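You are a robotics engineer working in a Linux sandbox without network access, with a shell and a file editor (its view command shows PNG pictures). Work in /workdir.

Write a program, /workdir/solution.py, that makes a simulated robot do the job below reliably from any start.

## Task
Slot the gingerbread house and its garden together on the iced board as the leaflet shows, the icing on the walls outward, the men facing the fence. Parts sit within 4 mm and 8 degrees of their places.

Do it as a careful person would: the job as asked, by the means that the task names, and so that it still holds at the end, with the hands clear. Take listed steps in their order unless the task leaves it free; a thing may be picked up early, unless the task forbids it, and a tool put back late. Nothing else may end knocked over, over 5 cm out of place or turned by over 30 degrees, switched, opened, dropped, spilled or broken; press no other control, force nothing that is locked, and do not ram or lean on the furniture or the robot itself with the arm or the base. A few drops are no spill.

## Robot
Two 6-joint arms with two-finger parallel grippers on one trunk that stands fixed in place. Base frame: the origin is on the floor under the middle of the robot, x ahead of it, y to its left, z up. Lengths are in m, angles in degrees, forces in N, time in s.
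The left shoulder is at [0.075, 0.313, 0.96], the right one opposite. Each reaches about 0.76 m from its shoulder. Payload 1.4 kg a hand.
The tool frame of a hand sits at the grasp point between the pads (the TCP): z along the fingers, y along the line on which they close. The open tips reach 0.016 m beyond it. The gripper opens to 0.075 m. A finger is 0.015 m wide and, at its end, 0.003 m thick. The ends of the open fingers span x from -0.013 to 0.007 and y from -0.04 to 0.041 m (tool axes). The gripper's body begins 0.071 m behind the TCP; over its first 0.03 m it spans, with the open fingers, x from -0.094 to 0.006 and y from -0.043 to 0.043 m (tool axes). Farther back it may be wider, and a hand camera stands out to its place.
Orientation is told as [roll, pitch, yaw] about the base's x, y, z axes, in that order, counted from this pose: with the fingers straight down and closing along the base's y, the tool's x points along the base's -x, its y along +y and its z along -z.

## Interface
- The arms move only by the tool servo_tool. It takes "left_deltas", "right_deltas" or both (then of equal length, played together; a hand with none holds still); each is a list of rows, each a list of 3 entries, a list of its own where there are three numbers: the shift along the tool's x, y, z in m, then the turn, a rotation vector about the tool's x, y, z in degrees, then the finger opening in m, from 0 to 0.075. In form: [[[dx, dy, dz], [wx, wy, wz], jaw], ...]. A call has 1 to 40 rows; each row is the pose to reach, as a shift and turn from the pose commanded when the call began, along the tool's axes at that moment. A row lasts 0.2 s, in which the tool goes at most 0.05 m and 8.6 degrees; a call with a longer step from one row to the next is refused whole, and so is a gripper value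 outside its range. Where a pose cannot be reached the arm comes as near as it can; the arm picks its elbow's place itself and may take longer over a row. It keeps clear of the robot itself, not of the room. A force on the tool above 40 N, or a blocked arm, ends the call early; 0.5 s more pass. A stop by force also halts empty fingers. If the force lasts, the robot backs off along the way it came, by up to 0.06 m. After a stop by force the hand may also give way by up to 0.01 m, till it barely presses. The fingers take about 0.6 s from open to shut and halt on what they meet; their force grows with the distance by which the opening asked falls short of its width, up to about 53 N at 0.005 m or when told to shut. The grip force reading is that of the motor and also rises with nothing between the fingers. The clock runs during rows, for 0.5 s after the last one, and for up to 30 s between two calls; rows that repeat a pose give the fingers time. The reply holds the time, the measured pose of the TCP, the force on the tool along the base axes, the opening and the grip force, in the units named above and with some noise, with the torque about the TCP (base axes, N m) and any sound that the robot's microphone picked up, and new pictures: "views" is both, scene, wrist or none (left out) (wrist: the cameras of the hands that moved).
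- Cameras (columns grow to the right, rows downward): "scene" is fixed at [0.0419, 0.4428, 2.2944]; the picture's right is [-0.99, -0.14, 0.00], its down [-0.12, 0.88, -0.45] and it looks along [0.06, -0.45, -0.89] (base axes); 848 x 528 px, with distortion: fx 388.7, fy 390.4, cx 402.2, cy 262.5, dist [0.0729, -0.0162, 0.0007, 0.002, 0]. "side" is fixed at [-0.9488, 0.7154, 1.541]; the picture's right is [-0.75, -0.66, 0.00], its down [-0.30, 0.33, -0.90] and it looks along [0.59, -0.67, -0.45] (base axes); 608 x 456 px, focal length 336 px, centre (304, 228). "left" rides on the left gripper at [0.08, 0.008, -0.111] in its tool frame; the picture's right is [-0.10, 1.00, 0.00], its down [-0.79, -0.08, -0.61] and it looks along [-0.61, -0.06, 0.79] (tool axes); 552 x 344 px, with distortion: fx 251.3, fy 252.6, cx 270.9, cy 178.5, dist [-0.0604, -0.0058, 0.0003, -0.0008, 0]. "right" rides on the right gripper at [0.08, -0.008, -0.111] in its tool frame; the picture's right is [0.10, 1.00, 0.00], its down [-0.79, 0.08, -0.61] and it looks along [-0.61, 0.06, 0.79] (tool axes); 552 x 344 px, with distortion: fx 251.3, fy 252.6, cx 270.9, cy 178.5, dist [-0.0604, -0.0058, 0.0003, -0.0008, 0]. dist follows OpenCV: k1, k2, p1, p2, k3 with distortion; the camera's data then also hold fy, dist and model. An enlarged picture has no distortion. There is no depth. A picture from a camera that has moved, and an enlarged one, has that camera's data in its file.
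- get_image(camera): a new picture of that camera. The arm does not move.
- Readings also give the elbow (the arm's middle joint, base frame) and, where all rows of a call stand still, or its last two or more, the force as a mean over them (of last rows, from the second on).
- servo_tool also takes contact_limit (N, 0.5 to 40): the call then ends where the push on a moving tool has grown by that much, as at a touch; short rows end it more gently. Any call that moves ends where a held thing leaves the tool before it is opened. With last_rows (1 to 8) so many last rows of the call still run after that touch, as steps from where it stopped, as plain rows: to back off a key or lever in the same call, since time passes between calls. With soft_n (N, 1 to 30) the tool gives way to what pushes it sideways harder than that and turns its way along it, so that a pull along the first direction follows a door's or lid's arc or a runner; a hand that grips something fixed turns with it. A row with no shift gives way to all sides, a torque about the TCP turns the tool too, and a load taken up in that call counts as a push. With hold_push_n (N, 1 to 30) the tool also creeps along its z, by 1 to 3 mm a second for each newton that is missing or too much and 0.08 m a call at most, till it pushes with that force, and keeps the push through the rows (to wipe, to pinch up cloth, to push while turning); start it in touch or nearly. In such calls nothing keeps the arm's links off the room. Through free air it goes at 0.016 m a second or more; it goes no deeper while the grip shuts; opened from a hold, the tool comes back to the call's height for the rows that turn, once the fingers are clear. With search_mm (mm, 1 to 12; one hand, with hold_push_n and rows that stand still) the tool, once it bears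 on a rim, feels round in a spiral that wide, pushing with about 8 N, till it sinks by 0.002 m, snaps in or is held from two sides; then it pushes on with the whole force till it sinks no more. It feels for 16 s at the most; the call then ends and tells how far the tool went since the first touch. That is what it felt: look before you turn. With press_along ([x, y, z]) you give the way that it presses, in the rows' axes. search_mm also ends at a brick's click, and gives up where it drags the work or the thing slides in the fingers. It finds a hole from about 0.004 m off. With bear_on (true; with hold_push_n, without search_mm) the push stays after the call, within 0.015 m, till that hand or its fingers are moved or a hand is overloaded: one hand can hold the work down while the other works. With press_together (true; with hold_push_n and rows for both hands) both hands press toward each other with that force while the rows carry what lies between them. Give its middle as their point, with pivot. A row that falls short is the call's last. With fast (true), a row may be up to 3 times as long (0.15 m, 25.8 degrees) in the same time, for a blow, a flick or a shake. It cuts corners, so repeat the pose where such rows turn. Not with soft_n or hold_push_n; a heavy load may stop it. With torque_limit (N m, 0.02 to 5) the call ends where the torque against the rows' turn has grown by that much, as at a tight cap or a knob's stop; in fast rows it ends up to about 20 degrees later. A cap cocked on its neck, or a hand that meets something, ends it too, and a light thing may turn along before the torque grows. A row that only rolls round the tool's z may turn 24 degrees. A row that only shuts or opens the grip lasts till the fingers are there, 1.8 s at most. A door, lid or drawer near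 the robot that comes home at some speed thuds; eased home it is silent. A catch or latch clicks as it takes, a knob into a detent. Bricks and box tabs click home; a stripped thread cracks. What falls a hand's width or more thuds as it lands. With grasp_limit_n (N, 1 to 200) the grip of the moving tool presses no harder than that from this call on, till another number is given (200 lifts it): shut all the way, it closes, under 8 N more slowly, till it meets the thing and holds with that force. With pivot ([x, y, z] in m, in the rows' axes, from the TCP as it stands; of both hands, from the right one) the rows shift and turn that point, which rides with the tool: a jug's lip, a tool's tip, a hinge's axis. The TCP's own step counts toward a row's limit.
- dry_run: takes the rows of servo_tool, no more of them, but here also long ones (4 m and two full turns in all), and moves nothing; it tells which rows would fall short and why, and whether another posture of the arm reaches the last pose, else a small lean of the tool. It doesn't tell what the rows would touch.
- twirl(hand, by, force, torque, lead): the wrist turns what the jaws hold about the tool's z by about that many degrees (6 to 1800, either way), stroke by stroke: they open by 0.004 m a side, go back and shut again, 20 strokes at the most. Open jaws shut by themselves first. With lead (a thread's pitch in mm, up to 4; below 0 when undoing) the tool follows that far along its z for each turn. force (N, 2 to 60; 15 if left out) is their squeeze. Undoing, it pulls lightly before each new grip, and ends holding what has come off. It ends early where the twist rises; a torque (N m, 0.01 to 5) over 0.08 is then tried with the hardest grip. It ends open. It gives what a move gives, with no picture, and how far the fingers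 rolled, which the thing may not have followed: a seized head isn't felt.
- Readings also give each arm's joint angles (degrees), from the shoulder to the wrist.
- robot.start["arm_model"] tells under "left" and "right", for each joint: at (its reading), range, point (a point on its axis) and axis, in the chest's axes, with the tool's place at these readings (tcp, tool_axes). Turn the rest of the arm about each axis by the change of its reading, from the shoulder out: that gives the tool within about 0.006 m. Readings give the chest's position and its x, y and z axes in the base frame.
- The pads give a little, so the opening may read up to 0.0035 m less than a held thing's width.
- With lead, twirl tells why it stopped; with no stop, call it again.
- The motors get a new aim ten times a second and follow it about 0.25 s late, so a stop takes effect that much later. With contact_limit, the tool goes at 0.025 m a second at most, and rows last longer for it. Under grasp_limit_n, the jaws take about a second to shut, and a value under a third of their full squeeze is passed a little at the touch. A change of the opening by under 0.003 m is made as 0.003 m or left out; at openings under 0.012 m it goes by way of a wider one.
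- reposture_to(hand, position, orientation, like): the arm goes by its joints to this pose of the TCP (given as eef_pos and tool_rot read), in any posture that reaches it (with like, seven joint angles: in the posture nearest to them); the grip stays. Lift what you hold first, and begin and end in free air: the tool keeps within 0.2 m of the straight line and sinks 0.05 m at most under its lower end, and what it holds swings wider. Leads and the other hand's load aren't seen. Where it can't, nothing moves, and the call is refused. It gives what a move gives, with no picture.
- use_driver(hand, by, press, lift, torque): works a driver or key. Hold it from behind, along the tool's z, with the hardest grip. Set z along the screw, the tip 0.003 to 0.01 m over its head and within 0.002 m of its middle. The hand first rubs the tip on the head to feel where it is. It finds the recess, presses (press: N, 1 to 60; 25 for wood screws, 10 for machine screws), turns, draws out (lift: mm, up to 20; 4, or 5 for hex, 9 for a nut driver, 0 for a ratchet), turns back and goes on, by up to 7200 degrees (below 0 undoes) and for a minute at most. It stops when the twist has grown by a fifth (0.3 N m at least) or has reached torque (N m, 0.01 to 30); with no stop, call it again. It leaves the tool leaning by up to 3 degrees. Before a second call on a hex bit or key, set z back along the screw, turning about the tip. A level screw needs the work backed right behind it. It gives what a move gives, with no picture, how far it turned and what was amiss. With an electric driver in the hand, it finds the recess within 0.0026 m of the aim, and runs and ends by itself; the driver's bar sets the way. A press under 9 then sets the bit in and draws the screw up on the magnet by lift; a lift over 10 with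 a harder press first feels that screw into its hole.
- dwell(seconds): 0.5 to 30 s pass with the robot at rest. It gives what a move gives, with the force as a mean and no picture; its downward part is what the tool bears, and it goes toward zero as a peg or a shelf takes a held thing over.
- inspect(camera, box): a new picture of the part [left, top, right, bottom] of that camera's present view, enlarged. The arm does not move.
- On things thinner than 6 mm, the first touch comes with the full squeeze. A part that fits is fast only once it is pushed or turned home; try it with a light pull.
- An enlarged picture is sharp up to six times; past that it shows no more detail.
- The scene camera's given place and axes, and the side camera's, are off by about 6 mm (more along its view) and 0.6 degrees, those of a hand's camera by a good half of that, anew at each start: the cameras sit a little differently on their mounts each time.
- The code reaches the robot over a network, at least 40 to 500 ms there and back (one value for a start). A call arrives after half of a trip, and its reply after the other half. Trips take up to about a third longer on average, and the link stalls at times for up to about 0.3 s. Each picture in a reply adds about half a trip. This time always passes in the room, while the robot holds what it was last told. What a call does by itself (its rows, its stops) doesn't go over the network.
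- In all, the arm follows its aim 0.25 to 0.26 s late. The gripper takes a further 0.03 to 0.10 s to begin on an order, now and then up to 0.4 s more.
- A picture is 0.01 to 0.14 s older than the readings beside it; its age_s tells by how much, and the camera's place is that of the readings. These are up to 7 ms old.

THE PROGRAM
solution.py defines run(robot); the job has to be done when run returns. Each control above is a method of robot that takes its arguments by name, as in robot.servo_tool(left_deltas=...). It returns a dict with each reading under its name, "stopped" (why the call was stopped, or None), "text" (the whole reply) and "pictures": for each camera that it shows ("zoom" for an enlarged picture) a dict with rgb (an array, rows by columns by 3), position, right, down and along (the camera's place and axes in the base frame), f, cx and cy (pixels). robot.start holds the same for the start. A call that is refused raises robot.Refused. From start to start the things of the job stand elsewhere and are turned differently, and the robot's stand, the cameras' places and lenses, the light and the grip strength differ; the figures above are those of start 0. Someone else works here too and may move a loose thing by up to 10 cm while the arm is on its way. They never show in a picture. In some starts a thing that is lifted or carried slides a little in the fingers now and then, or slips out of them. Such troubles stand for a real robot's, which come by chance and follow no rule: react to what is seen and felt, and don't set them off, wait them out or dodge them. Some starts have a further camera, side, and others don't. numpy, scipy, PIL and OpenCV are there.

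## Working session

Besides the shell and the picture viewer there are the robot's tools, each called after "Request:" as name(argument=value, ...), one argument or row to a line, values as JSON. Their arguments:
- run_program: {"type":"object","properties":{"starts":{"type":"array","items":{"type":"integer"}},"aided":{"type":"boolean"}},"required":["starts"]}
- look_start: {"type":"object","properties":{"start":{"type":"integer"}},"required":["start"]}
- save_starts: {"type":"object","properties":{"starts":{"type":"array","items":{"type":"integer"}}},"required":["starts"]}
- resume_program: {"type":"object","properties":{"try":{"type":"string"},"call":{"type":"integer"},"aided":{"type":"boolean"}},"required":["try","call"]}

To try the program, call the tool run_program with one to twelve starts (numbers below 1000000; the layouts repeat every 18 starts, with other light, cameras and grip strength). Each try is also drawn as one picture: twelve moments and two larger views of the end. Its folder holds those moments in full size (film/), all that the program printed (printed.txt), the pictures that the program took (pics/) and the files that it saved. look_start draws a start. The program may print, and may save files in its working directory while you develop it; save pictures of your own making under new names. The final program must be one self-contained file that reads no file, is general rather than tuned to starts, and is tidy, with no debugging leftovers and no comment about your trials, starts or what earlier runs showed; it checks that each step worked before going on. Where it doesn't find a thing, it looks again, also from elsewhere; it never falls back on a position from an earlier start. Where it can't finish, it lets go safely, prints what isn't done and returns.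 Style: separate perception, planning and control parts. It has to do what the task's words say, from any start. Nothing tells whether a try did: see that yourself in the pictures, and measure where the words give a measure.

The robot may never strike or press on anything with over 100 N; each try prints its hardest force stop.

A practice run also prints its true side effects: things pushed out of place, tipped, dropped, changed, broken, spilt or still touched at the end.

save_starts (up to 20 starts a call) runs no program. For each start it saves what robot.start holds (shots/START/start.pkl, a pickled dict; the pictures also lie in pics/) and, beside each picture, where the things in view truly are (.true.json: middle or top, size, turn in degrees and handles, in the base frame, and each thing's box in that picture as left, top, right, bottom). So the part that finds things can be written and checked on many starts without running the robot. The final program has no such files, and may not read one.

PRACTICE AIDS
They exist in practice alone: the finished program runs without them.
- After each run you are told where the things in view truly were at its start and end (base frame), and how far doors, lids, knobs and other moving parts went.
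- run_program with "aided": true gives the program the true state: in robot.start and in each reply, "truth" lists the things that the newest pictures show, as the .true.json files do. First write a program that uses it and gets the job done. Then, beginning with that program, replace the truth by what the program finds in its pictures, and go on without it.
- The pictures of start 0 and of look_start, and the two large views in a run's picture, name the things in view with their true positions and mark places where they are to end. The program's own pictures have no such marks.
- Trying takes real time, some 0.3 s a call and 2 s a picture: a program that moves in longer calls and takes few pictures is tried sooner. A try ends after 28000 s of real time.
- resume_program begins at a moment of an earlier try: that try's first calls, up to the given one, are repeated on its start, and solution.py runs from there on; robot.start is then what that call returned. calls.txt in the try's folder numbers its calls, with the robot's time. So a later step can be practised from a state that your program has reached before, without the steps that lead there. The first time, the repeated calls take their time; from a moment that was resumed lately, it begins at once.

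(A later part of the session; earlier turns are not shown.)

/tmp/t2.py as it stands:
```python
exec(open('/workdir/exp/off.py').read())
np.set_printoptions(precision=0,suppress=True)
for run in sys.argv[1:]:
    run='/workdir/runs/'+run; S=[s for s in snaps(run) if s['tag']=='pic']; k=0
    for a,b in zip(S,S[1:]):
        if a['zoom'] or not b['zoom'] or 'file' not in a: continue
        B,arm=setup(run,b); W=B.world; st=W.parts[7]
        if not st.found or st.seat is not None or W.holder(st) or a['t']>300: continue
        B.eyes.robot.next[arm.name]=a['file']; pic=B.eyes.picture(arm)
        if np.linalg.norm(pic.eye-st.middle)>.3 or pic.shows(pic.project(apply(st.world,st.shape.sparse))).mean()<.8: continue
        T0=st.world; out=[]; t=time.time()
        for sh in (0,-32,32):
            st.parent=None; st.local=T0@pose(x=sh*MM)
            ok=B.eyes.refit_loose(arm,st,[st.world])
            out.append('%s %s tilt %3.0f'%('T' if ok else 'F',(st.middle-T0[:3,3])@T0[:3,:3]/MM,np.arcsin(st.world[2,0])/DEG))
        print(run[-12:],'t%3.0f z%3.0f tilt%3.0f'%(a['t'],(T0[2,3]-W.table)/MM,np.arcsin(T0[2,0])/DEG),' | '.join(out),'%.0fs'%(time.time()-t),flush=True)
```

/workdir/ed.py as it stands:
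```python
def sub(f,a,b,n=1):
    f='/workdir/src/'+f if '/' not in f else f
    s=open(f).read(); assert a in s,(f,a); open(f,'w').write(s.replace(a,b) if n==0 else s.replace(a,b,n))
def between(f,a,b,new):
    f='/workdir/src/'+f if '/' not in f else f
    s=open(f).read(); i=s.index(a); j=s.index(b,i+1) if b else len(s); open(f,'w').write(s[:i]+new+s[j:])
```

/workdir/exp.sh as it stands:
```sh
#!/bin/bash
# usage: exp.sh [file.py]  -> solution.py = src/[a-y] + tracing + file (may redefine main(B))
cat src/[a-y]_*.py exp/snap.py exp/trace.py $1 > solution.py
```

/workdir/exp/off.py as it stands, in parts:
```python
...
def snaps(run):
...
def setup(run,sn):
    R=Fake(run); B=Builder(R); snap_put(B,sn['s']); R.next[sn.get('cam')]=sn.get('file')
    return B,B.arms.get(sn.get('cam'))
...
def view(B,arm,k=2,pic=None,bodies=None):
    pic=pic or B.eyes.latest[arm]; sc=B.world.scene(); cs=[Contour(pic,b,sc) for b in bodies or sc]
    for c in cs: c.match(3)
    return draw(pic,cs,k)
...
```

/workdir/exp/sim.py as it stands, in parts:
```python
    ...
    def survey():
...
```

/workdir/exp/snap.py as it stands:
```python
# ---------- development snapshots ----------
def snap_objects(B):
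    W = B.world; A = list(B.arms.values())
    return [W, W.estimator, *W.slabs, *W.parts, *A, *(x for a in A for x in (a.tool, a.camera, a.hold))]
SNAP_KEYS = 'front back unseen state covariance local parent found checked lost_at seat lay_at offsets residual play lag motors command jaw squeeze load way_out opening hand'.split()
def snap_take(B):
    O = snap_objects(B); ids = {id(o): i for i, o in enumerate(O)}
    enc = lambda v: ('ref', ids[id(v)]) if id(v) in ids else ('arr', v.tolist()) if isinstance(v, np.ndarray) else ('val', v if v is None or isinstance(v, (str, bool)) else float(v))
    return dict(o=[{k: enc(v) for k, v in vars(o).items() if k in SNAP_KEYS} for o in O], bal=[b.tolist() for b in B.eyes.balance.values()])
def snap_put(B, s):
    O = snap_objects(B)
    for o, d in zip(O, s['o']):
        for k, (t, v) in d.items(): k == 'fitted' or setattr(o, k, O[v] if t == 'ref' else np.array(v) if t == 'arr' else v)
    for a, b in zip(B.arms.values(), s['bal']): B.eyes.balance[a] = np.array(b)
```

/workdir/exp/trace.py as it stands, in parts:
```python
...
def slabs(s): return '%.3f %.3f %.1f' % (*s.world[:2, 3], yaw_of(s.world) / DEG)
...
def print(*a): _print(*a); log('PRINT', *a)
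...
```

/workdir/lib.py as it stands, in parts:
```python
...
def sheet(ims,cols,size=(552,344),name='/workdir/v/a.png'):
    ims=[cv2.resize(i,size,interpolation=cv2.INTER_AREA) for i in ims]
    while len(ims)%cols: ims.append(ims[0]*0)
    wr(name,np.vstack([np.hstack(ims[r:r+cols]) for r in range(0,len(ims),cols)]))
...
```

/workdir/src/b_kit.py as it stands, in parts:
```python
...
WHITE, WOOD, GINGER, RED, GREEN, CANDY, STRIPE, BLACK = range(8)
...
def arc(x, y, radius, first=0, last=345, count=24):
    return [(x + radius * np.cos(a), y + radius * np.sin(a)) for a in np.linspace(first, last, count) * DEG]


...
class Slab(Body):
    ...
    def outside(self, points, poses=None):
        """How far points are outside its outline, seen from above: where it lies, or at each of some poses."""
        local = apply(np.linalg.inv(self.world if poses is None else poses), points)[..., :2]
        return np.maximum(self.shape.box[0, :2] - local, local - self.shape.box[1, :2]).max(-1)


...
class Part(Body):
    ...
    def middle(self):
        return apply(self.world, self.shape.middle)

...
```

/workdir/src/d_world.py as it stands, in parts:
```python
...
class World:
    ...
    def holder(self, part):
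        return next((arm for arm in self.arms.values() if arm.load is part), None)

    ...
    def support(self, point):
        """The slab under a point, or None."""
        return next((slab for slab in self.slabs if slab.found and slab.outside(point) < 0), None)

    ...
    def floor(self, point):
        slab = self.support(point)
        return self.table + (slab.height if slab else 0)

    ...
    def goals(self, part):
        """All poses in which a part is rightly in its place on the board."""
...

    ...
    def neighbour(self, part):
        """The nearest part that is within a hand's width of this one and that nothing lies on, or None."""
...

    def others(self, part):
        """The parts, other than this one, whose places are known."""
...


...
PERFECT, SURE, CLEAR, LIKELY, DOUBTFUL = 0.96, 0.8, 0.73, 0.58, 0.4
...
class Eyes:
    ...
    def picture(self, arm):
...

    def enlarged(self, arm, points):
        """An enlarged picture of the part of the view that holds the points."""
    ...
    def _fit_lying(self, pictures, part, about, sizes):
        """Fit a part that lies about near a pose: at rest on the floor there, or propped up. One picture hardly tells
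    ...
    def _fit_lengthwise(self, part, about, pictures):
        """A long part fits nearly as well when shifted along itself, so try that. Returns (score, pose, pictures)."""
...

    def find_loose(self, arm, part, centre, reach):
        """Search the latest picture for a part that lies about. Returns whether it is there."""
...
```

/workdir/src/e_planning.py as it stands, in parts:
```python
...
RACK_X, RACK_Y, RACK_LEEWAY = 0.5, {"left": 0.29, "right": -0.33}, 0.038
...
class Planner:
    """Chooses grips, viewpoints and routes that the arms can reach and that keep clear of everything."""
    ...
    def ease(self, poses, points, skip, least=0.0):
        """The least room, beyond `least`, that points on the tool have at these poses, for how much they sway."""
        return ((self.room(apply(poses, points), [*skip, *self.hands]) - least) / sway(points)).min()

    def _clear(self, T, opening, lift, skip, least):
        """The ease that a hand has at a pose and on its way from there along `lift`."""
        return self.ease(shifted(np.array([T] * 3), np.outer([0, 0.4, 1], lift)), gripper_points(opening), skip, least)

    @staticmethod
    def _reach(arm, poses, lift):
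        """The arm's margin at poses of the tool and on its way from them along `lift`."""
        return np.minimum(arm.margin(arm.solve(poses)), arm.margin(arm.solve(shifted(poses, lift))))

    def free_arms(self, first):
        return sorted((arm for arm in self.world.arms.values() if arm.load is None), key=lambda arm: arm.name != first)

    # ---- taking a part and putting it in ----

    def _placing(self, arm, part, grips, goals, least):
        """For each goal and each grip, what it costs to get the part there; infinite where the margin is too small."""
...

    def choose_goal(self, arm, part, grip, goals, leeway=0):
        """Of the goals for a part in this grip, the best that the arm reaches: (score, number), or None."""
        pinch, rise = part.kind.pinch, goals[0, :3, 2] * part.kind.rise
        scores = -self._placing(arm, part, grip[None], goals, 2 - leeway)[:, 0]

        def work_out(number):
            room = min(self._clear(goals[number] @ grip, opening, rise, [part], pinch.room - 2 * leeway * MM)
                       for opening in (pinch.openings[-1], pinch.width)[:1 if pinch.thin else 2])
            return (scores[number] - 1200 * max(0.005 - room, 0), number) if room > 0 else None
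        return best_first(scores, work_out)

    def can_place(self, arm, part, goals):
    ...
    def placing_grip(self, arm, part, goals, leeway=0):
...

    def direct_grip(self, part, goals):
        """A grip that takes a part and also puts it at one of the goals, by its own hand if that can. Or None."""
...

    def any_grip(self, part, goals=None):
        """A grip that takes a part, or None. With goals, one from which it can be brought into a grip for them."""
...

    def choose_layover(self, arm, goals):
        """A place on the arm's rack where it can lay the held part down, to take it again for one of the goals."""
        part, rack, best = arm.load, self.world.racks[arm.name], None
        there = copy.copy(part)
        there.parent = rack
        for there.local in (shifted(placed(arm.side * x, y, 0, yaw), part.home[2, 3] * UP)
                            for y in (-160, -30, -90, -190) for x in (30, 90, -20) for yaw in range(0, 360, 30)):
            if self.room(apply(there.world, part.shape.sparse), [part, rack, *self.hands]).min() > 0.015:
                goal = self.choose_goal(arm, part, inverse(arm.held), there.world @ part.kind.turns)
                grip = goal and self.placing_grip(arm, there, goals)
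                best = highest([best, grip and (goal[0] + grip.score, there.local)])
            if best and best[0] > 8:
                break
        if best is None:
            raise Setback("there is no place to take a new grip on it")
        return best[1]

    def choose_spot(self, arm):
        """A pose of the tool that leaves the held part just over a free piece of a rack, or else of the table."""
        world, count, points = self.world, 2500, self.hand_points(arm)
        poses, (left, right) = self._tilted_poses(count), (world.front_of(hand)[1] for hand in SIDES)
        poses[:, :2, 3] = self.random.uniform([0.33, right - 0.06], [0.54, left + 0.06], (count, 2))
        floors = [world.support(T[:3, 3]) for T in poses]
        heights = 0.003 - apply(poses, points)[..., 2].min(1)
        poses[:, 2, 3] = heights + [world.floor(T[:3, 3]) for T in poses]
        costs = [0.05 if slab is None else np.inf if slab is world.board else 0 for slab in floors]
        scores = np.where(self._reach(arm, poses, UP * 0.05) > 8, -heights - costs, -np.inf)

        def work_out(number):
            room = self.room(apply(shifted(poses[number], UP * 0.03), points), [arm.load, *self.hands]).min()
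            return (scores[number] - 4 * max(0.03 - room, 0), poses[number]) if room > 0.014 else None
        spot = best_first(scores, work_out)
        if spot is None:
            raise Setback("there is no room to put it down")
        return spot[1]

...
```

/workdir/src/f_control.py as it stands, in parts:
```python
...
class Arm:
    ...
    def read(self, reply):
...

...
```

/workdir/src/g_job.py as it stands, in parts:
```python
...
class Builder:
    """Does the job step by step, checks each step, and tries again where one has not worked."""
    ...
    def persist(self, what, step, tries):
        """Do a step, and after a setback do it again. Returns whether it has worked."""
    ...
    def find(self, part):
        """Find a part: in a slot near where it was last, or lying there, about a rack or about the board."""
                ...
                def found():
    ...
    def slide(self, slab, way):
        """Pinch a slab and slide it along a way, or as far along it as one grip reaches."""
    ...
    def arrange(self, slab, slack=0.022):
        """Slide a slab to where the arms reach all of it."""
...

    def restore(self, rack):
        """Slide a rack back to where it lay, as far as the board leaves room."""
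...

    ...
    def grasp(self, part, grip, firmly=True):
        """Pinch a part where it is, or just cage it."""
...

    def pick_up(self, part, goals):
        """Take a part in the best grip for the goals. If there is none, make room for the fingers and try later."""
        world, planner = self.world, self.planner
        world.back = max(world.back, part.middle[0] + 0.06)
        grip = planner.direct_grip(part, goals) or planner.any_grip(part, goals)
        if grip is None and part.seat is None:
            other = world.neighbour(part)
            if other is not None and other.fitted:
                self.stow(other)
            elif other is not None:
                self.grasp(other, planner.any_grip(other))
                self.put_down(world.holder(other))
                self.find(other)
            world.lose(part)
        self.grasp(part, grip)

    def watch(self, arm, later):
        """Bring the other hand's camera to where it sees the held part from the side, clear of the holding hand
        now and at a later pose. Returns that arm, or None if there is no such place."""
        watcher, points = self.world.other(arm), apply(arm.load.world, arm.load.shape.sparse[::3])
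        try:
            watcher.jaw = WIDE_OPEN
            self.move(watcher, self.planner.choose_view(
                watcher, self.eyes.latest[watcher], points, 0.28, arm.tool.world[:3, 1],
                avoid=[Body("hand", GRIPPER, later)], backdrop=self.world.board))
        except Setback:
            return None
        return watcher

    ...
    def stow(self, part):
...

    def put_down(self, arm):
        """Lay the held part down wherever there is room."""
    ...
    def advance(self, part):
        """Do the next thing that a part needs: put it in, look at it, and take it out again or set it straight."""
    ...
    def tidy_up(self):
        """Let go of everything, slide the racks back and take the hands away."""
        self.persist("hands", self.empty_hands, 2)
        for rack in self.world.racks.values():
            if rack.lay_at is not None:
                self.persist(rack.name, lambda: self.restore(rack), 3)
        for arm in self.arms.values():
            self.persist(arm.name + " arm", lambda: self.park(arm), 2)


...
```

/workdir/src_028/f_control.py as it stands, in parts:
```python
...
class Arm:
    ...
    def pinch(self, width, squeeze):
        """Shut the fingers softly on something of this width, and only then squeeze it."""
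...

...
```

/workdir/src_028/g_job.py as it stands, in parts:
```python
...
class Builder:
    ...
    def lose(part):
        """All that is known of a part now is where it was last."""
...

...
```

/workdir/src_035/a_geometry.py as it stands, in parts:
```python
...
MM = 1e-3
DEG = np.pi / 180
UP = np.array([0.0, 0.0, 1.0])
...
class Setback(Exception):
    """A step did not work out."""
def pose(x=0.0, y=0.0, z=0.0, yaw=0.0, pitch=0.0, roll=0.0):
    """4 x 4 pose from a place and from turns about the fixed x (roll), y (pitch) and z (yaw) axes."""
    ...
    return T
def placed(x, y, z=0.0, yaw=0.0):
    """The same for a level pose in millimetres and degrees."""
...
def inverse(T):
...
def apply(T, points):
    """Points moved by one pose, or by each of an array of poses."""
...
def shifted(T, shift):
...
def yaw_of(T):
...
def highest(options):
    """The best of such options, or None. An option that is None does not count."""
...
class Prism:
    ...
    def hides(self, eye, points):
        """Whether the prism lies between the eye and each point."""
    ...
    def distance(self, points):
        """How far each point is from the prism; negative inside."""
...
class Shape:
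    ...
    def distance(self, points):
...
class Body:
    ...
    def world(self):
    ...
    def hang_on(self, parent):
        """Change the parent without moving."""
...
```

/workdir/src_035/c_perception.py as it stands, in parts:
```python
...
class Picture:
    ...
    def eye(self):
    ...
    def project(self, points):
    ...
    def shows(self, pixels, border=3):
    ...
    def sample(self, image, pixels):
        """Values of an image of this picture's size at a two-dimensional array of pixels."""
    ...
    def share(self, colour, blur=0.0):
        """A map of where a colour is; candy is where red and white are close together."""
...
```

```bash
cd /workdir && sed -i "s/if a\['zoom'\] or not b\['zoom'\] or 'file' not in a: continue/if a['zoom'] or not b['zoom'] or 'file' not in a or a['t']>220: continue/" /tmp/t2.py && (OMP_NUM_THREADS=1 timeout 400 python -u /tmp/t2.py 034_start215 036_start316 034_start201 034_start202 034_start205 > /tmp/a.out 2>&1 &  OMP_NUM_THREADS=1 timeout 400 python -u /tmp/t2.py 034_start203 034_start204 034_start206 034_start209 036_start326 > /tmp/b.out 2>&1; wait); cat /tmp/a.out /tmp/b.out
```

```text
034_start215 t110 z  6 tilt  0 T [0. 2. 8.] tilt   4 | T [ 1.  2. 10.] tilt   3 | T [0. 2. 7.] tilt   1 3s
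034_start215 t116 z 16 tilt 10 T [ 0. -0.  1.] tilt  12 | T [ 4. -0. -0.] tilt  22 | T [-9. -0. -1.] tilt  20 3s
036_start316 t 74 z 23 tilt  0 T [ 1. -1. -0.] tilt  -0 | T [-3. -1. -0.] tilt   0 | T [ 1. -1. -0.] tilt  -0 3s
036_start316 t 92 z 23 tilt -0 T [ 2.  3. -0.] tilt   0 | T [31.  3.  0.] tilt  -1 | T [22.  3. -0.] tilt   0 3s
034_start201 t 70 z  8 tilt  0 T [ 3.  3. -2.] tilt   0 | T [ 3.  3. -2.] tilt  -0 | T [ 6.  3. -2.] tilt   0 3s
034_start201 t 81 z  8 tilt  0 T [ 1.  1. -2.] tilt  -0 | T [ 0.  1. -2.] tilt  -0 | T [17.  1. -2.] tilt  -0 3s
034_start202 t111 z 23 tilt  0 T [ 1. -0. -0.] tilt  -0 | T [-3. -0. -0.] tilt  -0 | T [-0.  0. -0.] tilt  -0 3s
034_start202 t119 z 23 tilt  0 T [ 2. -0. -0.] tilt   0 | T [ 8. -0. -0.] tilt   0 | T [ 3. -0. -0.] tilt   0 3s
034_start205 t 88 z  6 tilt -0 T [ 1. -1. -0.] tilt  -0 | T [-3. -1. -0.] tilt  -0 | T [ 1. -1. -0.] tilt   0 3s
034_start205 t 96 z  7 tilt  0 T [ 3.  0. -1.] tilt   0 | T [ 2.  1. -1.] tilt   0 | T [ 3.  0. -1.] tilt   0 3s
034_start203 t 90 z  6 tilt -0 T [ 7.  2. -0.] tilt   0 | T [10.  1. -0.] tilt  -0 | T [ 8.  1. -0.] tilt   0 3s
034_start203 t 99 z  8 tilt  0 T [-1. -2. -1.] tilt  -0 | T [-1. -2. -1.] tilt  -0 | T [ 2. -2. -1.] tilt   0 3s
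034_start204 t101 z 23 tilt  0 T [ 1. -1. -0.] tilt  -0 | T [ 1. -1. -0.] tilt  -0 | T [ 4. -1. -0.] tilt  -0 3s
034_start204 t110 z 23 tilt -0 T [ 3. -0. -0.] tilt  -0 | T [ 3.  0. -0.] tilt  -0 | T [ 2. -0.  0.] tilt   0 2s
034_start206 t118 z  7 tilt  0 T [-3.  0. -1.] tilt  -0 | T [-2.  0. -1.] tilt  -0 | T [ 1. -0. -1.] tilt  -0 3s
034_start206 t198 z  8 tilt  0 T [ 4. -1. -2.] tilt   0 | T [ 4. -1. -2.] tilt   0 | T [ 5. -1. -2.] tilt   0 3s
034_start209 t 94 z 23 tilt -0 T [1. 1. 0.] tilt  -0 | T [0. 1. 0.] tilt  -0 | T [0. 1. 0.] tilt  -0 3s
034_start209 t102 z 23 tilt  0 T [ 4.  0. -0.] tilt  -0 | T [ 4.  0. -0.] tilt  -0 | T [ 2.  0. -0.] tilt   0 3s
036_start326 t113 z  6 tilt  0 T [ 2.  2. -0.] tilt   0 | T [-2.  2. -0.] tilt  -0 | T [-2.  2. -0.] tilt   0 3s
036_start326 t119 z  7 tilt -0 T [-3. -1. -1.] tilt   0 | T [-3. -1. -1.] tilt   0 | T [18. -1. -1.] tilt   0 2s
```

```bash
cd /workdir && cat > /tmp/t3.py <<'E'
exec(open('/workdir/exp/off.py').read())
np.set_printoptions(precision=0,suppress=True); ims=[]
for run,t in (('036_start316',92),('034_start201',81),('036_start326',119)):
    run='/workdir/runs/'+run; S=[s for s in snaps(run) if s['tag']=='pic']
    a,b=[(a,b) for a,b in zip(S,S[1:]) if not a['zoom'] and b['zoom'] and abs(a['t']-t)<1][0]
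    B,arm=setup(run,b); W=B.world; st=W.parts[7]; B.eyes.robot.next[arm.name]=a['file']; pic=B.eyes.picture(arm); T0=st.world
    for sh in (0,-32,32):
        T=T0@pose(x=sh*MM); z=B.eyes.enlarged(arm,apply(T,st.shape.sparse)); out=[]
        for s2 in (0,-45,-30,-15,15,30,45):
            sc,U=B.eyes._fit_lying([z,pic],st,T@pose(x=s2*MM),(9,6,3) if s2==0 else (6,3)); out.append('%.2f@%.0f'%(sc,((U-T0)[:3,3]@T0[:3,0])/MM))
        print(run[-8:],sh,*out); ims.append(view(B,arm,1,z,[st]))
    ims.append(view(B,arm,1))
sheet(ims,4,(414,258))
E
OMP_NUM_THREADS=1 timeout 400 python -u /tmp/t3.py
```

```text
start316 0 0.86@2 0.75@-2 0.85@-1 0.85@0 0.84@3 0.84@3 0.77@14
start316 -32 0.79@-0 0.41@-53 0.50@-38 0.48@-48 0.88@-0 0.89@-0 0.87@0
start316 32 0.84@22 0.87@0 0.84@2 0.81@16 0.81@33 0.83@27 0.58@76
start201 0 0.92@1 0.78@-19 0.92@0 0.92@0 0.91@10 0.87@32 0.84@46
start201 -32 0.78@-0 0.49@-50 0.38@-57 0.55@-32 0.91@0 0.94@1 0.90@10
start201 32 0.88@31 0.91@0 0.92@1 0.94@17 0.87@45 0.86@31 0.33@77
start326 0 0.97@-3 0.97@-3 0.97@-3 0.96@-3 0.97@-3 0.96@-3 0.95@3
start326 -32 0.74@-32 0.66@-77 0.74@-31 0.69@-28 0.98@-3 0.97@-3 0.95@-3
start326 32 0.96@18 0.96@-4 0.94@1 0.97@9 0.91@32 0.90@61 0.64@70
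```

View /workdir/v/a.png

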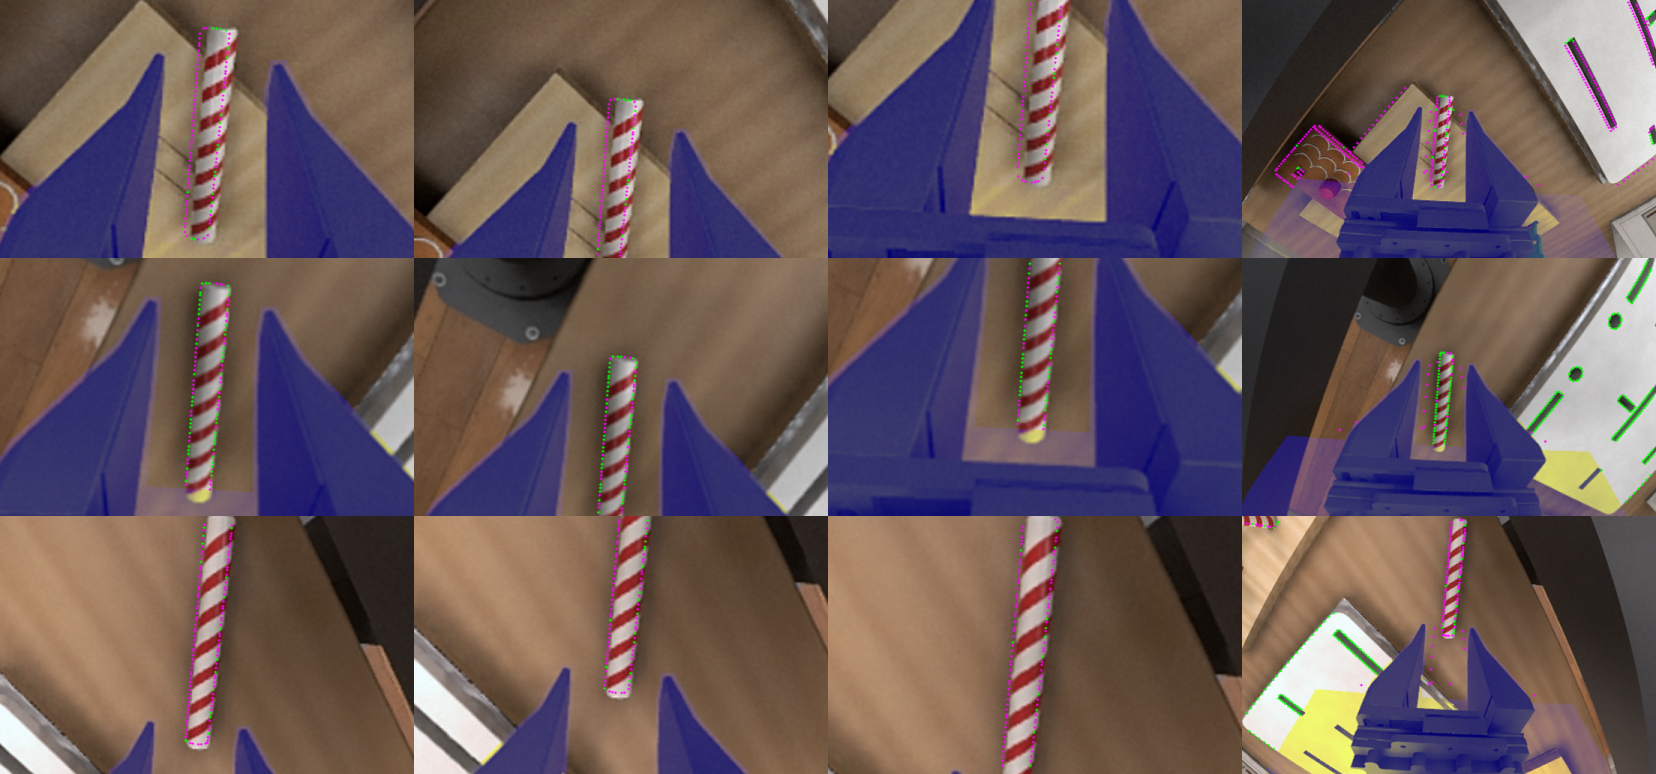

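```bash
cd /workdir && cat > /tmp/e3.py <<'E'
from ed import *
f='d_world.py'
between(f,"    def _fit_lengthwise(self","    def find_loose(self",'''    def _on_stripes(self, pictures, part, T):
        """The outline of a piece of candy fits almost as well when it is shifted along itself. Returns the pose,
        so shifted from this one, in which it covers the most stripes."""
        size = np.ptp(part.shape.box, axis=0)
        shifts = np.outer(np.arange(-120, 121) * MM, np.eye(3)[size.argmax()])
        points, votes = apply(T, part.shape.middle + shifts), 0
        for picture in pictures:
            pixels = picture.project(points)
            shown = picture.shows(pixels) & ~picture.hides(points, self.world.others(part))
            votes = votes + shown * (picture.sample(picture.share(CANDY), pixels[None])[0] - 0.4)
        covered = np.convolve(votes, np.ones(round(size.max() / MM)), "same")
        return T @ pose(*shifts[np.argmax(covered - 50 * np.abs(shifts).sum(1))])

''')
between(f,"        found = [(0,)]\n        for T in poses:","        part.parent, part.local, part.found, part.seat = None, T, True, None",'''        found = [(0,)]
        for T in poses:
            pictures = [self.enlarged(arm, apply(T, part.shape.sparse)), self.latest[arm], *earlier]
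            score, T = self._fit_lying(pictures, part, T, (9, 6, 3))
            if score > DOUBTFUL and part.shape.colours[0] == CANDY:
                score, T = self._fit_lying(pictures, part, self._on_stripes(pictures, part, T), (3,))
            found.append((score, T, pictures[0]))
            if score > PERFECT:
                break
        if highest(found)[0] < LIKELY:
            return False
        _, T, picture = highest(found)
''')
E
PYTHONPATH=. python /tmp/e3.py;  (OMP_NUM_THREADS=1 timeout 500 python -u /tmp/t2.py 034_start215 036_start316 034_start201 034_start202 034_start205 036_start340 034_start211 > /tmp/a.out 2>&1 &  OMP_NUM_THREADS=1 timeout 500 python -u /tmp/t2.py 034_start203 034_start204 034_start206 034_start209 036_start326 034_start214 034_start200 > /tmp/b.out 2>&1; wait); cat /tmp/a.out /tmp/b.out
```

```text
034_start215 t110 z  6 tilt  0 T [ 1.  2. 12.] tilt   6 | T [1. 2. 9.] tilt   4 | T [0. 2. 8.] tilt   2 1s
034_start215 t116 z 16 tilt 10 T [-1. -0.  1.] tilt  13 | T [-28.  -0. -10.] tilt  28 | T [-0. -0.  1.] tilt  14 1s
036_start316 t 74 z 23 tilt  0 T [-3. -1. -0.] tilt   0 | T [-3. -1. -0.] tilt   0 | T [ 1. -1. -0.] tilt   0 1s
036_start316 t 92 z 23 tilt -0 T [ 2.  3. -0.] tilt  -0 | T [2. 3. 0.] tilt  -1 | T [ 2.  3. -0.] tilt   0 1s
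034_start201 t 70 z  8 tilt  0 T [ 3.  3. -2.] tilt   0 | T [ 3.  3. -2.] tilt  -0 | T [ 6.  3. -2.] tilt  -0 1s
034_start201 t 81 z  8 tilt  0 T [ 2.  1. -2.] tilt  -0 | T [ 1.  1. -2.] tilt  -0 | T [ 6.  1. -2.] tilt  -0 1s
034_start202 t111 z 23 tilt  0 T [-3.  0. -0.] tilt   0 | T [-3.  0. -0.] tilt  -0 | T [-0.  0.  0.] tilt  -0 1s
034_start202 t119 z 23 tilt  0 T [ 2. -0. -0.] tilt   0 | T [ 2. -0. -0.] tilt   0 | T [ 6. -0. -0.] tilt   0 1s
034_start205 t 88 z  6 tilt -0 T [-3. -1. -0.] tilt   0 | T [-3. -1. -0.] tilt  -0 | T [ 1. -1. -0.] tilt   0 1s
034_start205 t 96 z  7 tilt  0 T [ 3.  0. -1.] tilt   0 | T [ 2.  1. -1.] tilt   0 | T [ 3.  0. -1.] tilt   0 1s
036_start340 t111 z  6 tilt  0 T [11. -1.  1.] tilt   0 | T [ 7. -1. 11.] tilt  -2 | T [11. -1.  1.] tilt   0 1s
036_start340 t118 z 18 tilt -7 T [2. 1. 2.] tilt -13 | T [12.  1. -9.] tilt  -0 | T [2. 1. 2.] tilt -13 1s
036_start340 t137 z  7 tilt  0 T [-1. -3. -1.] tilt  -0 | T [-0. -3. -1.] tilt  -0 | T [-1. -3. -1.] tilt  -0 1s
036_start340 t143 z 15 tilt -8 T [-0.  0.  2.] tilt -10 | T [-0.  0.  2.] tilt -10 | T [ 24.   0. -13.] tilt -24 1s
034_start211 t102 z 23 tilt  0 T [-5. -1.  0.] tilt   0 | T [-5. -1.  0.] tilt   0 | T [-1. -1.  0.] tilt   0 1s
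034_start211 t107 z 23 tilt -0 T [ 5.  1. -0.] tilt  -0 | T [ 7.  1. -0.] tilt  -0 | T [ 4.  1. -0.] tilt  -0 1s
034_start203 t 90 z  6 tilt -0 T [ 3.  1. -0.] tilt   0 | T [ 3.  1. -0.] tilt   0 | T [ 7.  1. -0.] tilt  -0 1s
034_start203 t 99 z  8 tilt  0 T [-1. -2. -1.] tilt  -0 | T [-1. -2. -1.] tilt  -0 | T [ 1. -2. -1.] tilt  -0 1s
034_start204 t101 z 23 tilt  0 T [ 1. -1. -0.] tilt   0 | T [ 1. -1. -0.] tilt   0 | T [ 3. -1. -0.] tilt  -0 1s
034_start204 t110 z 23 tilt -0 T [ 3.  0. -0.] tilt  -0 | T [ 3.  0. -0.] tilt  -0 | T [ 3. -0. -0.] tilt  -0 1s
034_start206 t118 z  7 tilt  0 T [-2.  0. -1.] tilt  -0 | T [-2.  0. -1.] tilt  -0 | T [-2.  0. -1.] tilt   0 1s
034_start206 t198 z  8 tilt  0 T [ 4. -1. -2.] tilt   0 | T [ 4. -1. -2.] tilt   0 | T [ 5. -1. -2.] tilt   0 1s
034_start209 t 94 z 23 tilt -0 T [1. 1. 0.] tilt  -0 | T [0. 1. 0.] tilt  -0 | T [1. 1. 0.] tilt  -0 1s
034_start209 t102 z 23 tilt  0 T [ 4.  0. -0.] tilt   0 | T [ 7.  0. -0.] tilt   0 | T [ 4.  0. -0.] tilt  -0 1s
036_start326 t113 z  6 tilt  0 T [ 2.  2. -0.] tilt   0 | T [-2.  2. -1.] tilt  -0 | T [ 2.  2. -0.] tilt   0 1s
036_start326 t119 z  7 tilt -0 T [-3. -1. -1.] tilt   0 | T [-3. -1. -1.] tilt   0 | T [ 1. -1. -1.] tilt  -0 1s
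034_start214 t100 z 17 tilt -1 T [-7.  2.  3.] tilt  -3 | T [-9.  1.  2.] tilt  -0 | T [-9.  1.  2.] tilt  -1 1s
034_start214 t111 z 20 tilt -6 T [ 0. -0.  2.] tilt -14 | T [ 11.  -0. -11.] tilt   1 | T [-2. -0.  3.] tilt -12 1s
034_start200 t123 z  7 tilt -0 T [-3.  0. -1.] tilt   0 | T [-3.  0. -1.] tilt  -0 | T [-0.  0. -1.] tilt   0 1s
034_start200 t158 z  8 tilt  0 T [-0.  0. -2.] tilt   0 | T [-0.  0. -2.] tilt   0 | T [-0.  0. -2.] tilt   0 1s
```

```bash
cd /workdir && cat > /tmp/e4.py <<'E'
from ed import *
f='e_planning.py'
sub(f,'''        scores = -self._placing(arm, part, grip[None], goals, 2 - leeway)[:, 0]

        def work_out(number):
            room = min(self._clear(goals[number] @ grip, opening, rise, [part], pinch.room - 2 * leeway * MM)
                       for opening''','''        scores = -self._placing(arm, part, grip[None], goals, 2 - leeway)[:, 0]
        limits = [([part], pinch.room - 2 * leeway * MM)]
        if pinch.room < 0:
            limits.append(([part, *part.rests_on, self.world.cradle, *self.world.slabs], (1 - leeway) * MM))

        def work_out(number):
            room = min(self._clear(goals[number] @ grip, opening, rise, *limit) for limit in limits
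                       for opening''')
sub(f,'''    @staticmethod
    def stages(''','''    def choose_clearing(self, part):
        """A slab that lies hard by a part on the table, and the way to slide it off a little: (slab, way), or None."""
        world, points, options = self.world, apply(part.world, part.shape.sparse), []
        for slab in world.slabs if part.parent is None else ():
            others = np.vstack([apply(each.world, each.shape.points) for each in world.slabs if each is not slab])
            for shift in np.array(arc(0, 0, 0.025)):
                poses = np.array([slab.world, pose(*shift) @ slab.world])
                before, after = slab.outside(points, poses).clip(max=0.025)
                free, off = slab.outside(others, poses).min(1), (poses[1] - slab.lay_at)[:2, 3]
                stays = slab is world.board or np.hypot(max(off[0], 0), off[1]) < RACK_LEEWAY
                if stays and free[1] > min(free[0], 0.012) and after.min() > before.min() + 0.008:
                    options.append(((after - before).mean(), slab, poses[1:]))
        return highest(options)[1:] if options else None

    @staticmethod
    def stages(''')
f='g_job.py'
between(f,"    def pick_up(self","    def watch(self",'''    def make_room(self, part):
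        """Take away what keeps the fingers from a part that lies about: a slab right beside it, or another part."""
        world, planner = self.world, self.planner
        clearing, other = planner.choose_clearing(part), world.neighbour(part)
        if clearing is not None:
            world.lose(part)
            self.slide(*clearing)
        elif other is not None and other.fitted:
            self.stow(other)
        elif other is not None:
            self.grasp(other, planner.any_grip(other))
            self.put_down(world.holder(other))
            self.find(other)
        world.lose(part)

    def pick_up(self, part, goals):
        """Take a part in the best grip for the goals. If there is none, make room for the fingers and try later."""
        self.world.back = max(self.world.back, part.middle[0] + 0.06)
        grip = self.planner.direct_grip(part, goals) or self.planner.any_grip(part, goals)
        if grip is None and part.seat is None:
            self.make_room(part)
        self.grasp(part, grip)

''')
sub(f,"self.persist(rack.name, lambda: self.restore(rack), 3)","self.persist(rack.name, lambda: self.restore(rack), 5)")
E
PYTHONPATH=. python /tmp/e4.py; cat exp/simdrop.py; (OMP_NUM_THREADS=1 timeout 560 python -u exp/sim.py 2,3,5,7,8,13,16,17 1 > /tmp/a.out 2>&1 &  OMP_NUM_THREADS=1 timeout 560 python -u exp/sim.py 0,1,4,6,9,10,11,12,14,15 1 > /tmp/b.out 2>&1; wait); cut -c1-230 /tmp/a.out | grep -E 'layout|FAILED|stick|:  *[a-z]|Error|PUT' | head -50; cut -c1-230 /tmp/b.out | grep -E 'layout|FAILED|stick|Error|PUT' | head -40
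```

```text
import sys; ARGS=sys.argv[1:]; __name__='x'
exec(open('/workdir/exp/sim.py').read())
for n in map(int,ARGS[0].split(',')):
    B=setup(n,int(ARGS[1])); B.survey(); W=B.world; rnd=np.random.default_rng(n+int(ARGS[1])*50); print('layout',n)
    with __import__('contextlib').redirect_stdout(None):
        for slab in W.slabs[::-1]: B.persist('x',lambda:B.arrange(slab),1)
    for p in W.parts[:int(os.environ.get("N",16))]:
        if not p.lies:
            for t in range(300):
                c=apply(W.racks[p.hand].world@p.home,np.zeros(3))+rnd.uniform(-.07,.07,3)*(1+t/100)
                T=pose(*c[:2],W.floor(c),rnd.uniform(0,7))@p.kind.resting[1+rnd.integers(2)]; pts=apply(T,p.shape.sparse)
                if len({W.floor(q) for q in pts[::5]})==1 and min(o.shape.distance(apply(inverse(o.world),pts)).min() for o in W.others(p))>.003: break
            p.parent,p.local,p.seat=None,T,None; p.hang_on(W.support(c))
            print('%4.0f %4.0f'%tuple(c[:2]*1e3),end='')
            V=1; S['tries']=3; B.persist(p.name,lambda:B.advance(p),1)
        else: p.parent,p.local,p.seat=W.board,p.goal,p.goal
layout 2
  ridge stick    score -11 lean 30 open 36 h ['l:std'] room -2 marg 3 miss 0 face 91 vis 88 slants 1 smarg 5 sroom -3 rel 21 9s
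layout 3
  ridge stick    score 2 lean 20 open 36 room 14 marg 9 miss 0 face 87 vis 84 slants 1 smarg 22 sroom -3 rel 21 4s
  ridge stick    score 1 lean 10 open 36 room 19 marg 13 miss 0 slants 1 smarg 17 sroom 5 face 96 vis 88 rel 21 1s
layout 5
  ridge stick    score 8 lean 10 open 36 room 21 marg 5 miss 0 face 87 vis 84 slants 1 smarg 34 sroom -3 rel 36 6s
layout 7
  ridge stick    score 8 lean 10 open 36 room 14 marg 15 miss 0 face 87 vis 84 slants 1 smarg 22 sroom -3 rel 36 5s
  ridge stick    score -4 lean 0 open 36 room 12 marg 3 miss 0 slants 1 smarg 20 sroom 5 face 96 vis 84 rel 21 3s
layout 8
  ridge stick    score 7 lean 20 open 36 room 21 marg 14 miss 0 face 84 vis 84 slants 1 smarg 25 sroom -3 rel 36 4s
layout 13
  ridge stick    score 10 lean 0 open 28 room 21 marg 9 miss 0 face 69 vis 75 slants 1 smarg 42 sroom -3 rel 36 2s
layout 16
  ridge stick    score 7 lean 15 open 36 room 21 marg 12 miss 0 face 77 vis 63 slants 1 smarg 21 sroom -3 rel 36 2s
  ridge stick    score -10 lean 15 open 36 room 21 marg 9 miss 0 slants 1 smarg 15 sroom 5 face 96 vis 85 rel 21 1s
layout 17
  ridge stick    score 7 lean 15 open 36 room 21 marg 14 miss 0 face 87 vis 85 slants 1 smarg 21 sroom -3 rel 36 8s
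layout 0
layout 1
layout 4
layout 6
  ridge stick    score 9 lean 0 open 36 room -2 marg 12 miss 0 face 87 vis 83 slants 1 smarg 45 sroom -3 rel 36 4s
layout 9
layout 10
  ridge stick    score -5 lean 0 open 36 room 2 marg 4 miss 0 slants 1 smarg 20 sroom 5 face 99 vis 87 rel 21 3s
layout 11
layout 12
layout 14
  ridge stick    score -7 lean 0 open 36 room 3 marg 3 miss 0 slants 1 smarg 19 sroom 5 face 95 vis 82 rel 21 3s
layout 15
  ridge stick    score -13 lean 0 open 36 room 21 marg 3 miss 0 slants 1 smarg 21 sroom 5 face 99 vis 87 rel 21 3s
```

```bash
cd /workdir && cat > exp/simstick.py <<'E'
"offline sweep of ridge-stick start poses: python exp/simstick.py FIRST LAST [gap]"
import sys,io,contextlib; ARGS=sys.argv[1:]; __name__='x'
exec(open('/workdir/exp/sim.py').read())
Builder.persist=_p
_cc=Planner.choose_clearing
def cc(self,part):
    r=_cc(self,part); print('clearing',r and (r[0].name,(r[1][0]-r[0].world)[:2,3]/MM)); return r
Planner.choose_clearing=cc
_cl=Planner.choose_layover
def cl(self,*a): r=_cl(self,*a); print('layover',r[:2,3]/MM); return r
Planner.choose_layover=cl
for seed in range(int(ARGS[0]),int(ARGS[1])):
    n=seed%18; B=setup(n,seed+1); B.survey(); W=B.world; rnd=np.random.default_rng(seed); p=W.parts[7]; rack=W.racks['right']; t0=time.process_time()
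    def drop(near_gap):
        for t in range(5000):
            c=apply(rack.world@p.home,np.zeros(3))+rnd.uniform(-1,1,3)*(.13 if not near_gap else .2)
            T=pose(*c[:2],W.floor(c)+.006,rnd.uniform(0,7)); pts=apply(T,p.shape.sparse); sup=W.support(c)
            outs=sorted(s.outside(pts).min() for s in W.slabs)
            if sup is W.board or (sup is None and outs[0]<0) or c[0]<.19: continue
            if near_gap and (sup is not None or outs[0]>.004): continue
            if min(o.shape.distance(apply(inverse(o.world),pts)).min() for o in [*W.others(p),W.cradle])>.003: break
        p.parent,p.local,p.seat=None,T,None; p.hang_on(sup); return c,sup
    out=io.StringIO(); gapmode=len(ARGS)>2
    with contextlib.redirect_stdout(out):
        if gapmode: p.parent,p.local=rack,p.home
        else: c,sup=drop(False)
        for slab in W.slabs[::-1]: B.persist(slab.name,lambda:B.arrange(slab),5)
        for q in W.parts[:7]: q.parent,q.local,q.seat,q.checked=W.board,q.goal,q.goal,True
        if gapmode: c,sup=drop(True)
        yaw=yaw_of(p.world)/DEG
        for k in range(6):
            if B.persist(p.name,lambda:B.advance(p),1): break
    L=out.getvalue().splitlines()
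    print(seed,'L%d'%n,c[:2]/MM,sup and sup.name,'OK' if p.fitted else 'FAILED','%.0fs'%(time.process_time()-t0),'; '.join('%dx %s'%(v,k) for k,v in collections.Counter(L).items())[:300],flush=True)
E
(OMP_NUM_THREADS=1 timeout 570 python -u exp/simstick.py 0 40 > /tmp/a.out 2>&1 &  OMP_NUM_THREADS=1 timeout 570 python -u exp/simstick.py 100 140 gap > /tmp/b.out 2>&1; wait); cat /tmp/a.out /tmp/b.out | cut -c1-260
```

```text
0 L0 [ 410.1 -260.5] right rack OK 9s 
1 L1 [ 266.1 -297.4] right rack OK 3s 
2 L2 [ 278.7 -141.8] None OK 213s 1x layover [-30. -30.]
3 L3 [ 203.4 -327.3] None OK 196s 1x layover [ -30. -190.]
4 L4 [ 333.2 -134.9] None OK 8s 
100 L10 [ 445.9 -415.9] None FAILED 17s 6x clearing None; 6x ridge stick: no grip reaches it
101 L11 [230.5 -73.5] None OK 287s 1x layover [-30. -90.]
102 L12 [ 409.9 -169.3] None OK 5s 
103 L13 [ 199.2 -526.2] None OK 3s 
104 L14 [ 433.1 -160.8] None OK 6s 
105 L15 [243.6 -95.3] None OK 6s 
106 L16 [ 227.2 -184.9] None OK 3s 
107 L17 [ 202.2 -184.3] None OK 206s 1x layover [-90. -30.]
```

```bash
cd /workdir && pgrep -af 'exp/sim' | head -3
cat > /tmp/t4.py <<'E'
import sys; sys.argv=['x','2','3']
import cProfile,pstats
pr=cProfile.Profile(); pr.enable()
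exec(open('/workdir/exp/simstick.py').read())
pr.disable(); pstats.Stats(pr).sort_stats('cumtime').print_stats(22)
E
OMP_NUM_THREADS=1 timeout 500 python -u /tmp/t4.py 2>&1 | cut -c1-150 | tail -32
```

```text
2 L2 [ 278.7 -141.8] None OK 200s 1x layover [-30. -30.]
         29708726 function calls (29125454 primitive calls) in 204.855 seconds

   Ordered by: cumulative time
   List reduced from 2514 to 22 due to restriction <22>

   ncalls  tottime  percall  cumtime  percall filename:lineno(function)
    392/1    0.007    0.000  204.858  204.858 {built-in method builtins.exec}
      7/4    0.000    0.000  200.229   50.057 /workdir/src/g_job.py:49(persist)
      3/2    0.000    0.000  199.857   99.929 /workdir/src/g_job.py:355(carry)
      3/2    0.000    0.000  197.536   98.768 /workdir/src/g_job.py:297(fetch)
        1    0.000    0.000  195.454  195.454 <string>:32(<lambda>)
        1    0.000    0.000  195.454  195.454 /workdir/src/g_job.py:469(advance)
        1    0.000    0.000  195.454  195.454 /workdir/src/g_job.py:454(put_in)
    33310   30.062    0.001  192.319    0.006 /workdir/src/e_planning.py:49(room)
 2066/137    0.050    0.000  191.913    1.401 /workdir/src/e_planning.py:22(best_first)
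    32853    0.244    0.000  189.148    0.006 /workdir/src/e_planning.py:68(_clear)
    32880    0.271    0.000  188.545    0.006 /workdir/src/e_planning.py:64(ease)
       67    0.001    0.000  188.095    2.807 /workdir/src/e_planning.py:129(placing_grip)
       69    0.003    0.000  187.643    2.719 /workdir/src/e_planning.py:116(choose_grip)
     2459    0.023    0.000  187.465    0.076 /workdir/src/e_planning.py:123(work_out)
        1    0.000    0.000  186.512  186.512 <string>:10(cl)
        1    0.002    0.002  186.512  186.512 /workdir/src/e_planning.py:222(choose_layover)
     1997    0.022    0.000  175.148    0.088 /workdir/src/e_planning.py:90(choose_goal)
     7086    0.029    0.000  172.634    0.024 /workdir/src/e_planning.py:98(work_out)
    44452    0.058    0.000  172.629    0.004 {built-in method builtins.min}
    35430    0.182    0.000  172.549    0.005 /workdir/src/e_planning.py:99(<genexpr>)
     1929    0.008    0.000  170.643    0.088 /workdir/src/e_planning.py:131(<lambda>)
    98749    0.301    0.000  118.869    0.001 /workdir/src/a_geometry.py:206(distance)
```

```bash
cd /workdir && cat > /tmp/e5.py <<'E'
from ed import *
f='e_planning.py'
between(f,"    def choose_layover(self","    def choose_spot(self",'''    def choose_layover(self, arm, goals):
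        """A place on the arm's rack where it can lay the held part down, to take it again for one of the goals.
        The longer the search lasts, the less it asks for."""
        part, rack, best = arm.load, self.world.racks[arm.name], None
        there = copy.copy(part)
        there.parent = rack
        for number, (y, x, yaw) in enumerate(itertools.product((-160, -90, -30, -190), (30, 90, -20), range(0, 360, 30))):
            there.local = shifted(placed(arm.side * x, y, 0, yaw), part.home[2, 3] * UP)
            if self.room(apply(there.world, part.shape.sparse), [part, rack, *self.hands]).min() > 0.015:
                goal = self.choose_goal(arm, part, inverse(arm.held), there.world @ part.kind.turns)
                grip = goal and self.placing_grip(arm, there, goals)
                best = highest([best, grip and (goal[0] + grip.score, there.local)])
            if best and best[0] > 8 - number / 2:
                break
        if best is None:
            raise Setback("there is no place to take a new grip on it")
        return best[1]

''')
sub(f,'''        there.parent = rack
        for number, (y, x, yaw) in enumerate(itertools.product((-160, -90, -30, -190), (30, 90, -20), range(0, 360, 30))):
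''','''        there.parent, places = rack, itertools.product((-160, -90, -30, -190), (30, 90, -20), range(0, 360, 30))
        for number, (y, x, yaw) in enumerate(places):
''')
E
PYTHONPATH=. python /tmp/e5.py
(OMP_NUM_THREADS=1 timeout 560 python -u exp/simstick.py 2 60 > /tmp/a.out 2>&1 &  OMP_NUM_THREADS=1 timeout 560 python -u exp/simstick.py 101 160 gap > /tmp/b.out 2>&1; wait); cat /tmp/a.out /tmp/b.out | grep -v -E 'OK [0-9]+s $' | cut -c1-260; wc -l /tmp/a.out /tmp/b.out
```

```text
2 L2 [ 278.7 -141.8] None OK 27s 1x layover [ -30. -160.]
3 L3 [ 203.4 -327.3] None OK 26s 1x layover [ -30. -160.]
5 L5 [ 205.1 -279.9] None OK 25s 1x layover [ -30. -160.]
9 L9 [ 204.9 -134.1] None FAILED 11s 9x clearing None; 9x ridge stick: no grip reaches it
10 L10 [ 195.  -103.5] None OK 25s 4x ridge stick: there is no place to take a new grip on it
16 L16 [197.5 -71.8] None FAILED 2s 6x clearing None; 6x ridge stick: no grip reaches it
19 L1 [ 197.5 -384.1] None OK 29s 1x layover [ -30. -160.]
23 L5 [ 207.6 -261.4] None OK 25s 1x layover [ -30. -160.]
25 L7 [ 193.5 -399.4] None FAILED 4s 1x clearing ('right rack', array([25.,  0.])); 6x ridge stick: no grip reaches it; 5x clearing None
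101 L11 [230.5 -73.5] None OK 29s 1x layover [ -30. -160.]
107 L17 [ 202.2 -184.3] None OK 24s 1x layover [ -30. -160.]
109 L1 [ 212.5 -357.3] None OK 27s 1x layover [ -30. -160.]
110 L2 [ 253.7 -146.3] None OK 21s 1x layover [ -30. -160.]
115 L7 [ 219.6 -282.9] None FAILED 6s 1x clearing ('right rack', array([25.,  0.])); 6x ridge stick: no grip reaches it; 5x clearing None
117 L9 [ 236.1 -132.3] None OK 24s 1x layover [ -30. -160.]
120 L12 [ 216.  -201.1] None OK 9s 1x clearing ('right rack', array([24.1, -6.5])); 1x ridge stick: no grip reaches it
122 L14 [257.4 -66.6] None FAILED 9s 6x clearing None; 6x ridge stick: no grip reaches it
125 L17 [ 228.1 -397.8] None OK 26s 1x layover [ -30. -160.]
126 L0 [ 192.4 -383.7] None OK 25s 1x layover [ -30. -160.]
128 L2 [ 207.9 -138.6] None OK 4s 1x clearing ('right rack', array([  0., -25.])); 1x ridge stick: no grip reaches it
129 L3 [ 210.6 -438.7] None OK 29s 1x layover [ -30. -160.]
131 L5 [221.2 -96.6] None OK 32s 1x layover [ -30. -160.]
133 L7 [ 214.4 -246.1] None FAILED 3s 1x clearing ('right rack', array([25.,  0.])); 6x ridge stick: no grip reaches it; 5x clearing None
137 L11 [ 199.3 -288.6] None OK 28s 1x layover [ -30. -160.]
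  44 /tmp/a.out
  40 /tmp/b.out
  84 total
```

```bash
cd /workdir && pkill -f exp/sim; awk 'length>120{print FILENAME": "FNR}' src/*.py; N=2 OMP_NUM_THREADS=1 timeout 200 python -u exp/simdrop.py 3 1 2>&1 | cut -c1-200 | tail -8; ./exp.sh && python -c "
exec(open('solution.py').read()); print('loads')" && rm -f log.txt snaps.pkl; rm -rf src_037; cp -r src src_037
```

```text
layout 3
 604  368  door gable     score 4 lean 30 open 75 h ['l:edge9', '>r:face1 m42/34 e27 2s', '>l:std m31/21 einf 1s'] room 2 marg 8 miss 0 face 89 vis 94 slants 2 smarg 47 sroom 24 rel 31 5s
 610 -306  window gable   score 6 lean 20 open 75 h ['r:edge9', '>l:face1 m38/29 e22 2s', '>r:std m13/20 einf 1s'] room -0 marg 3 miss 0 face 85 vis 91 slants 1 smarg 15 sroom 24 rel 31 7s
loads
```

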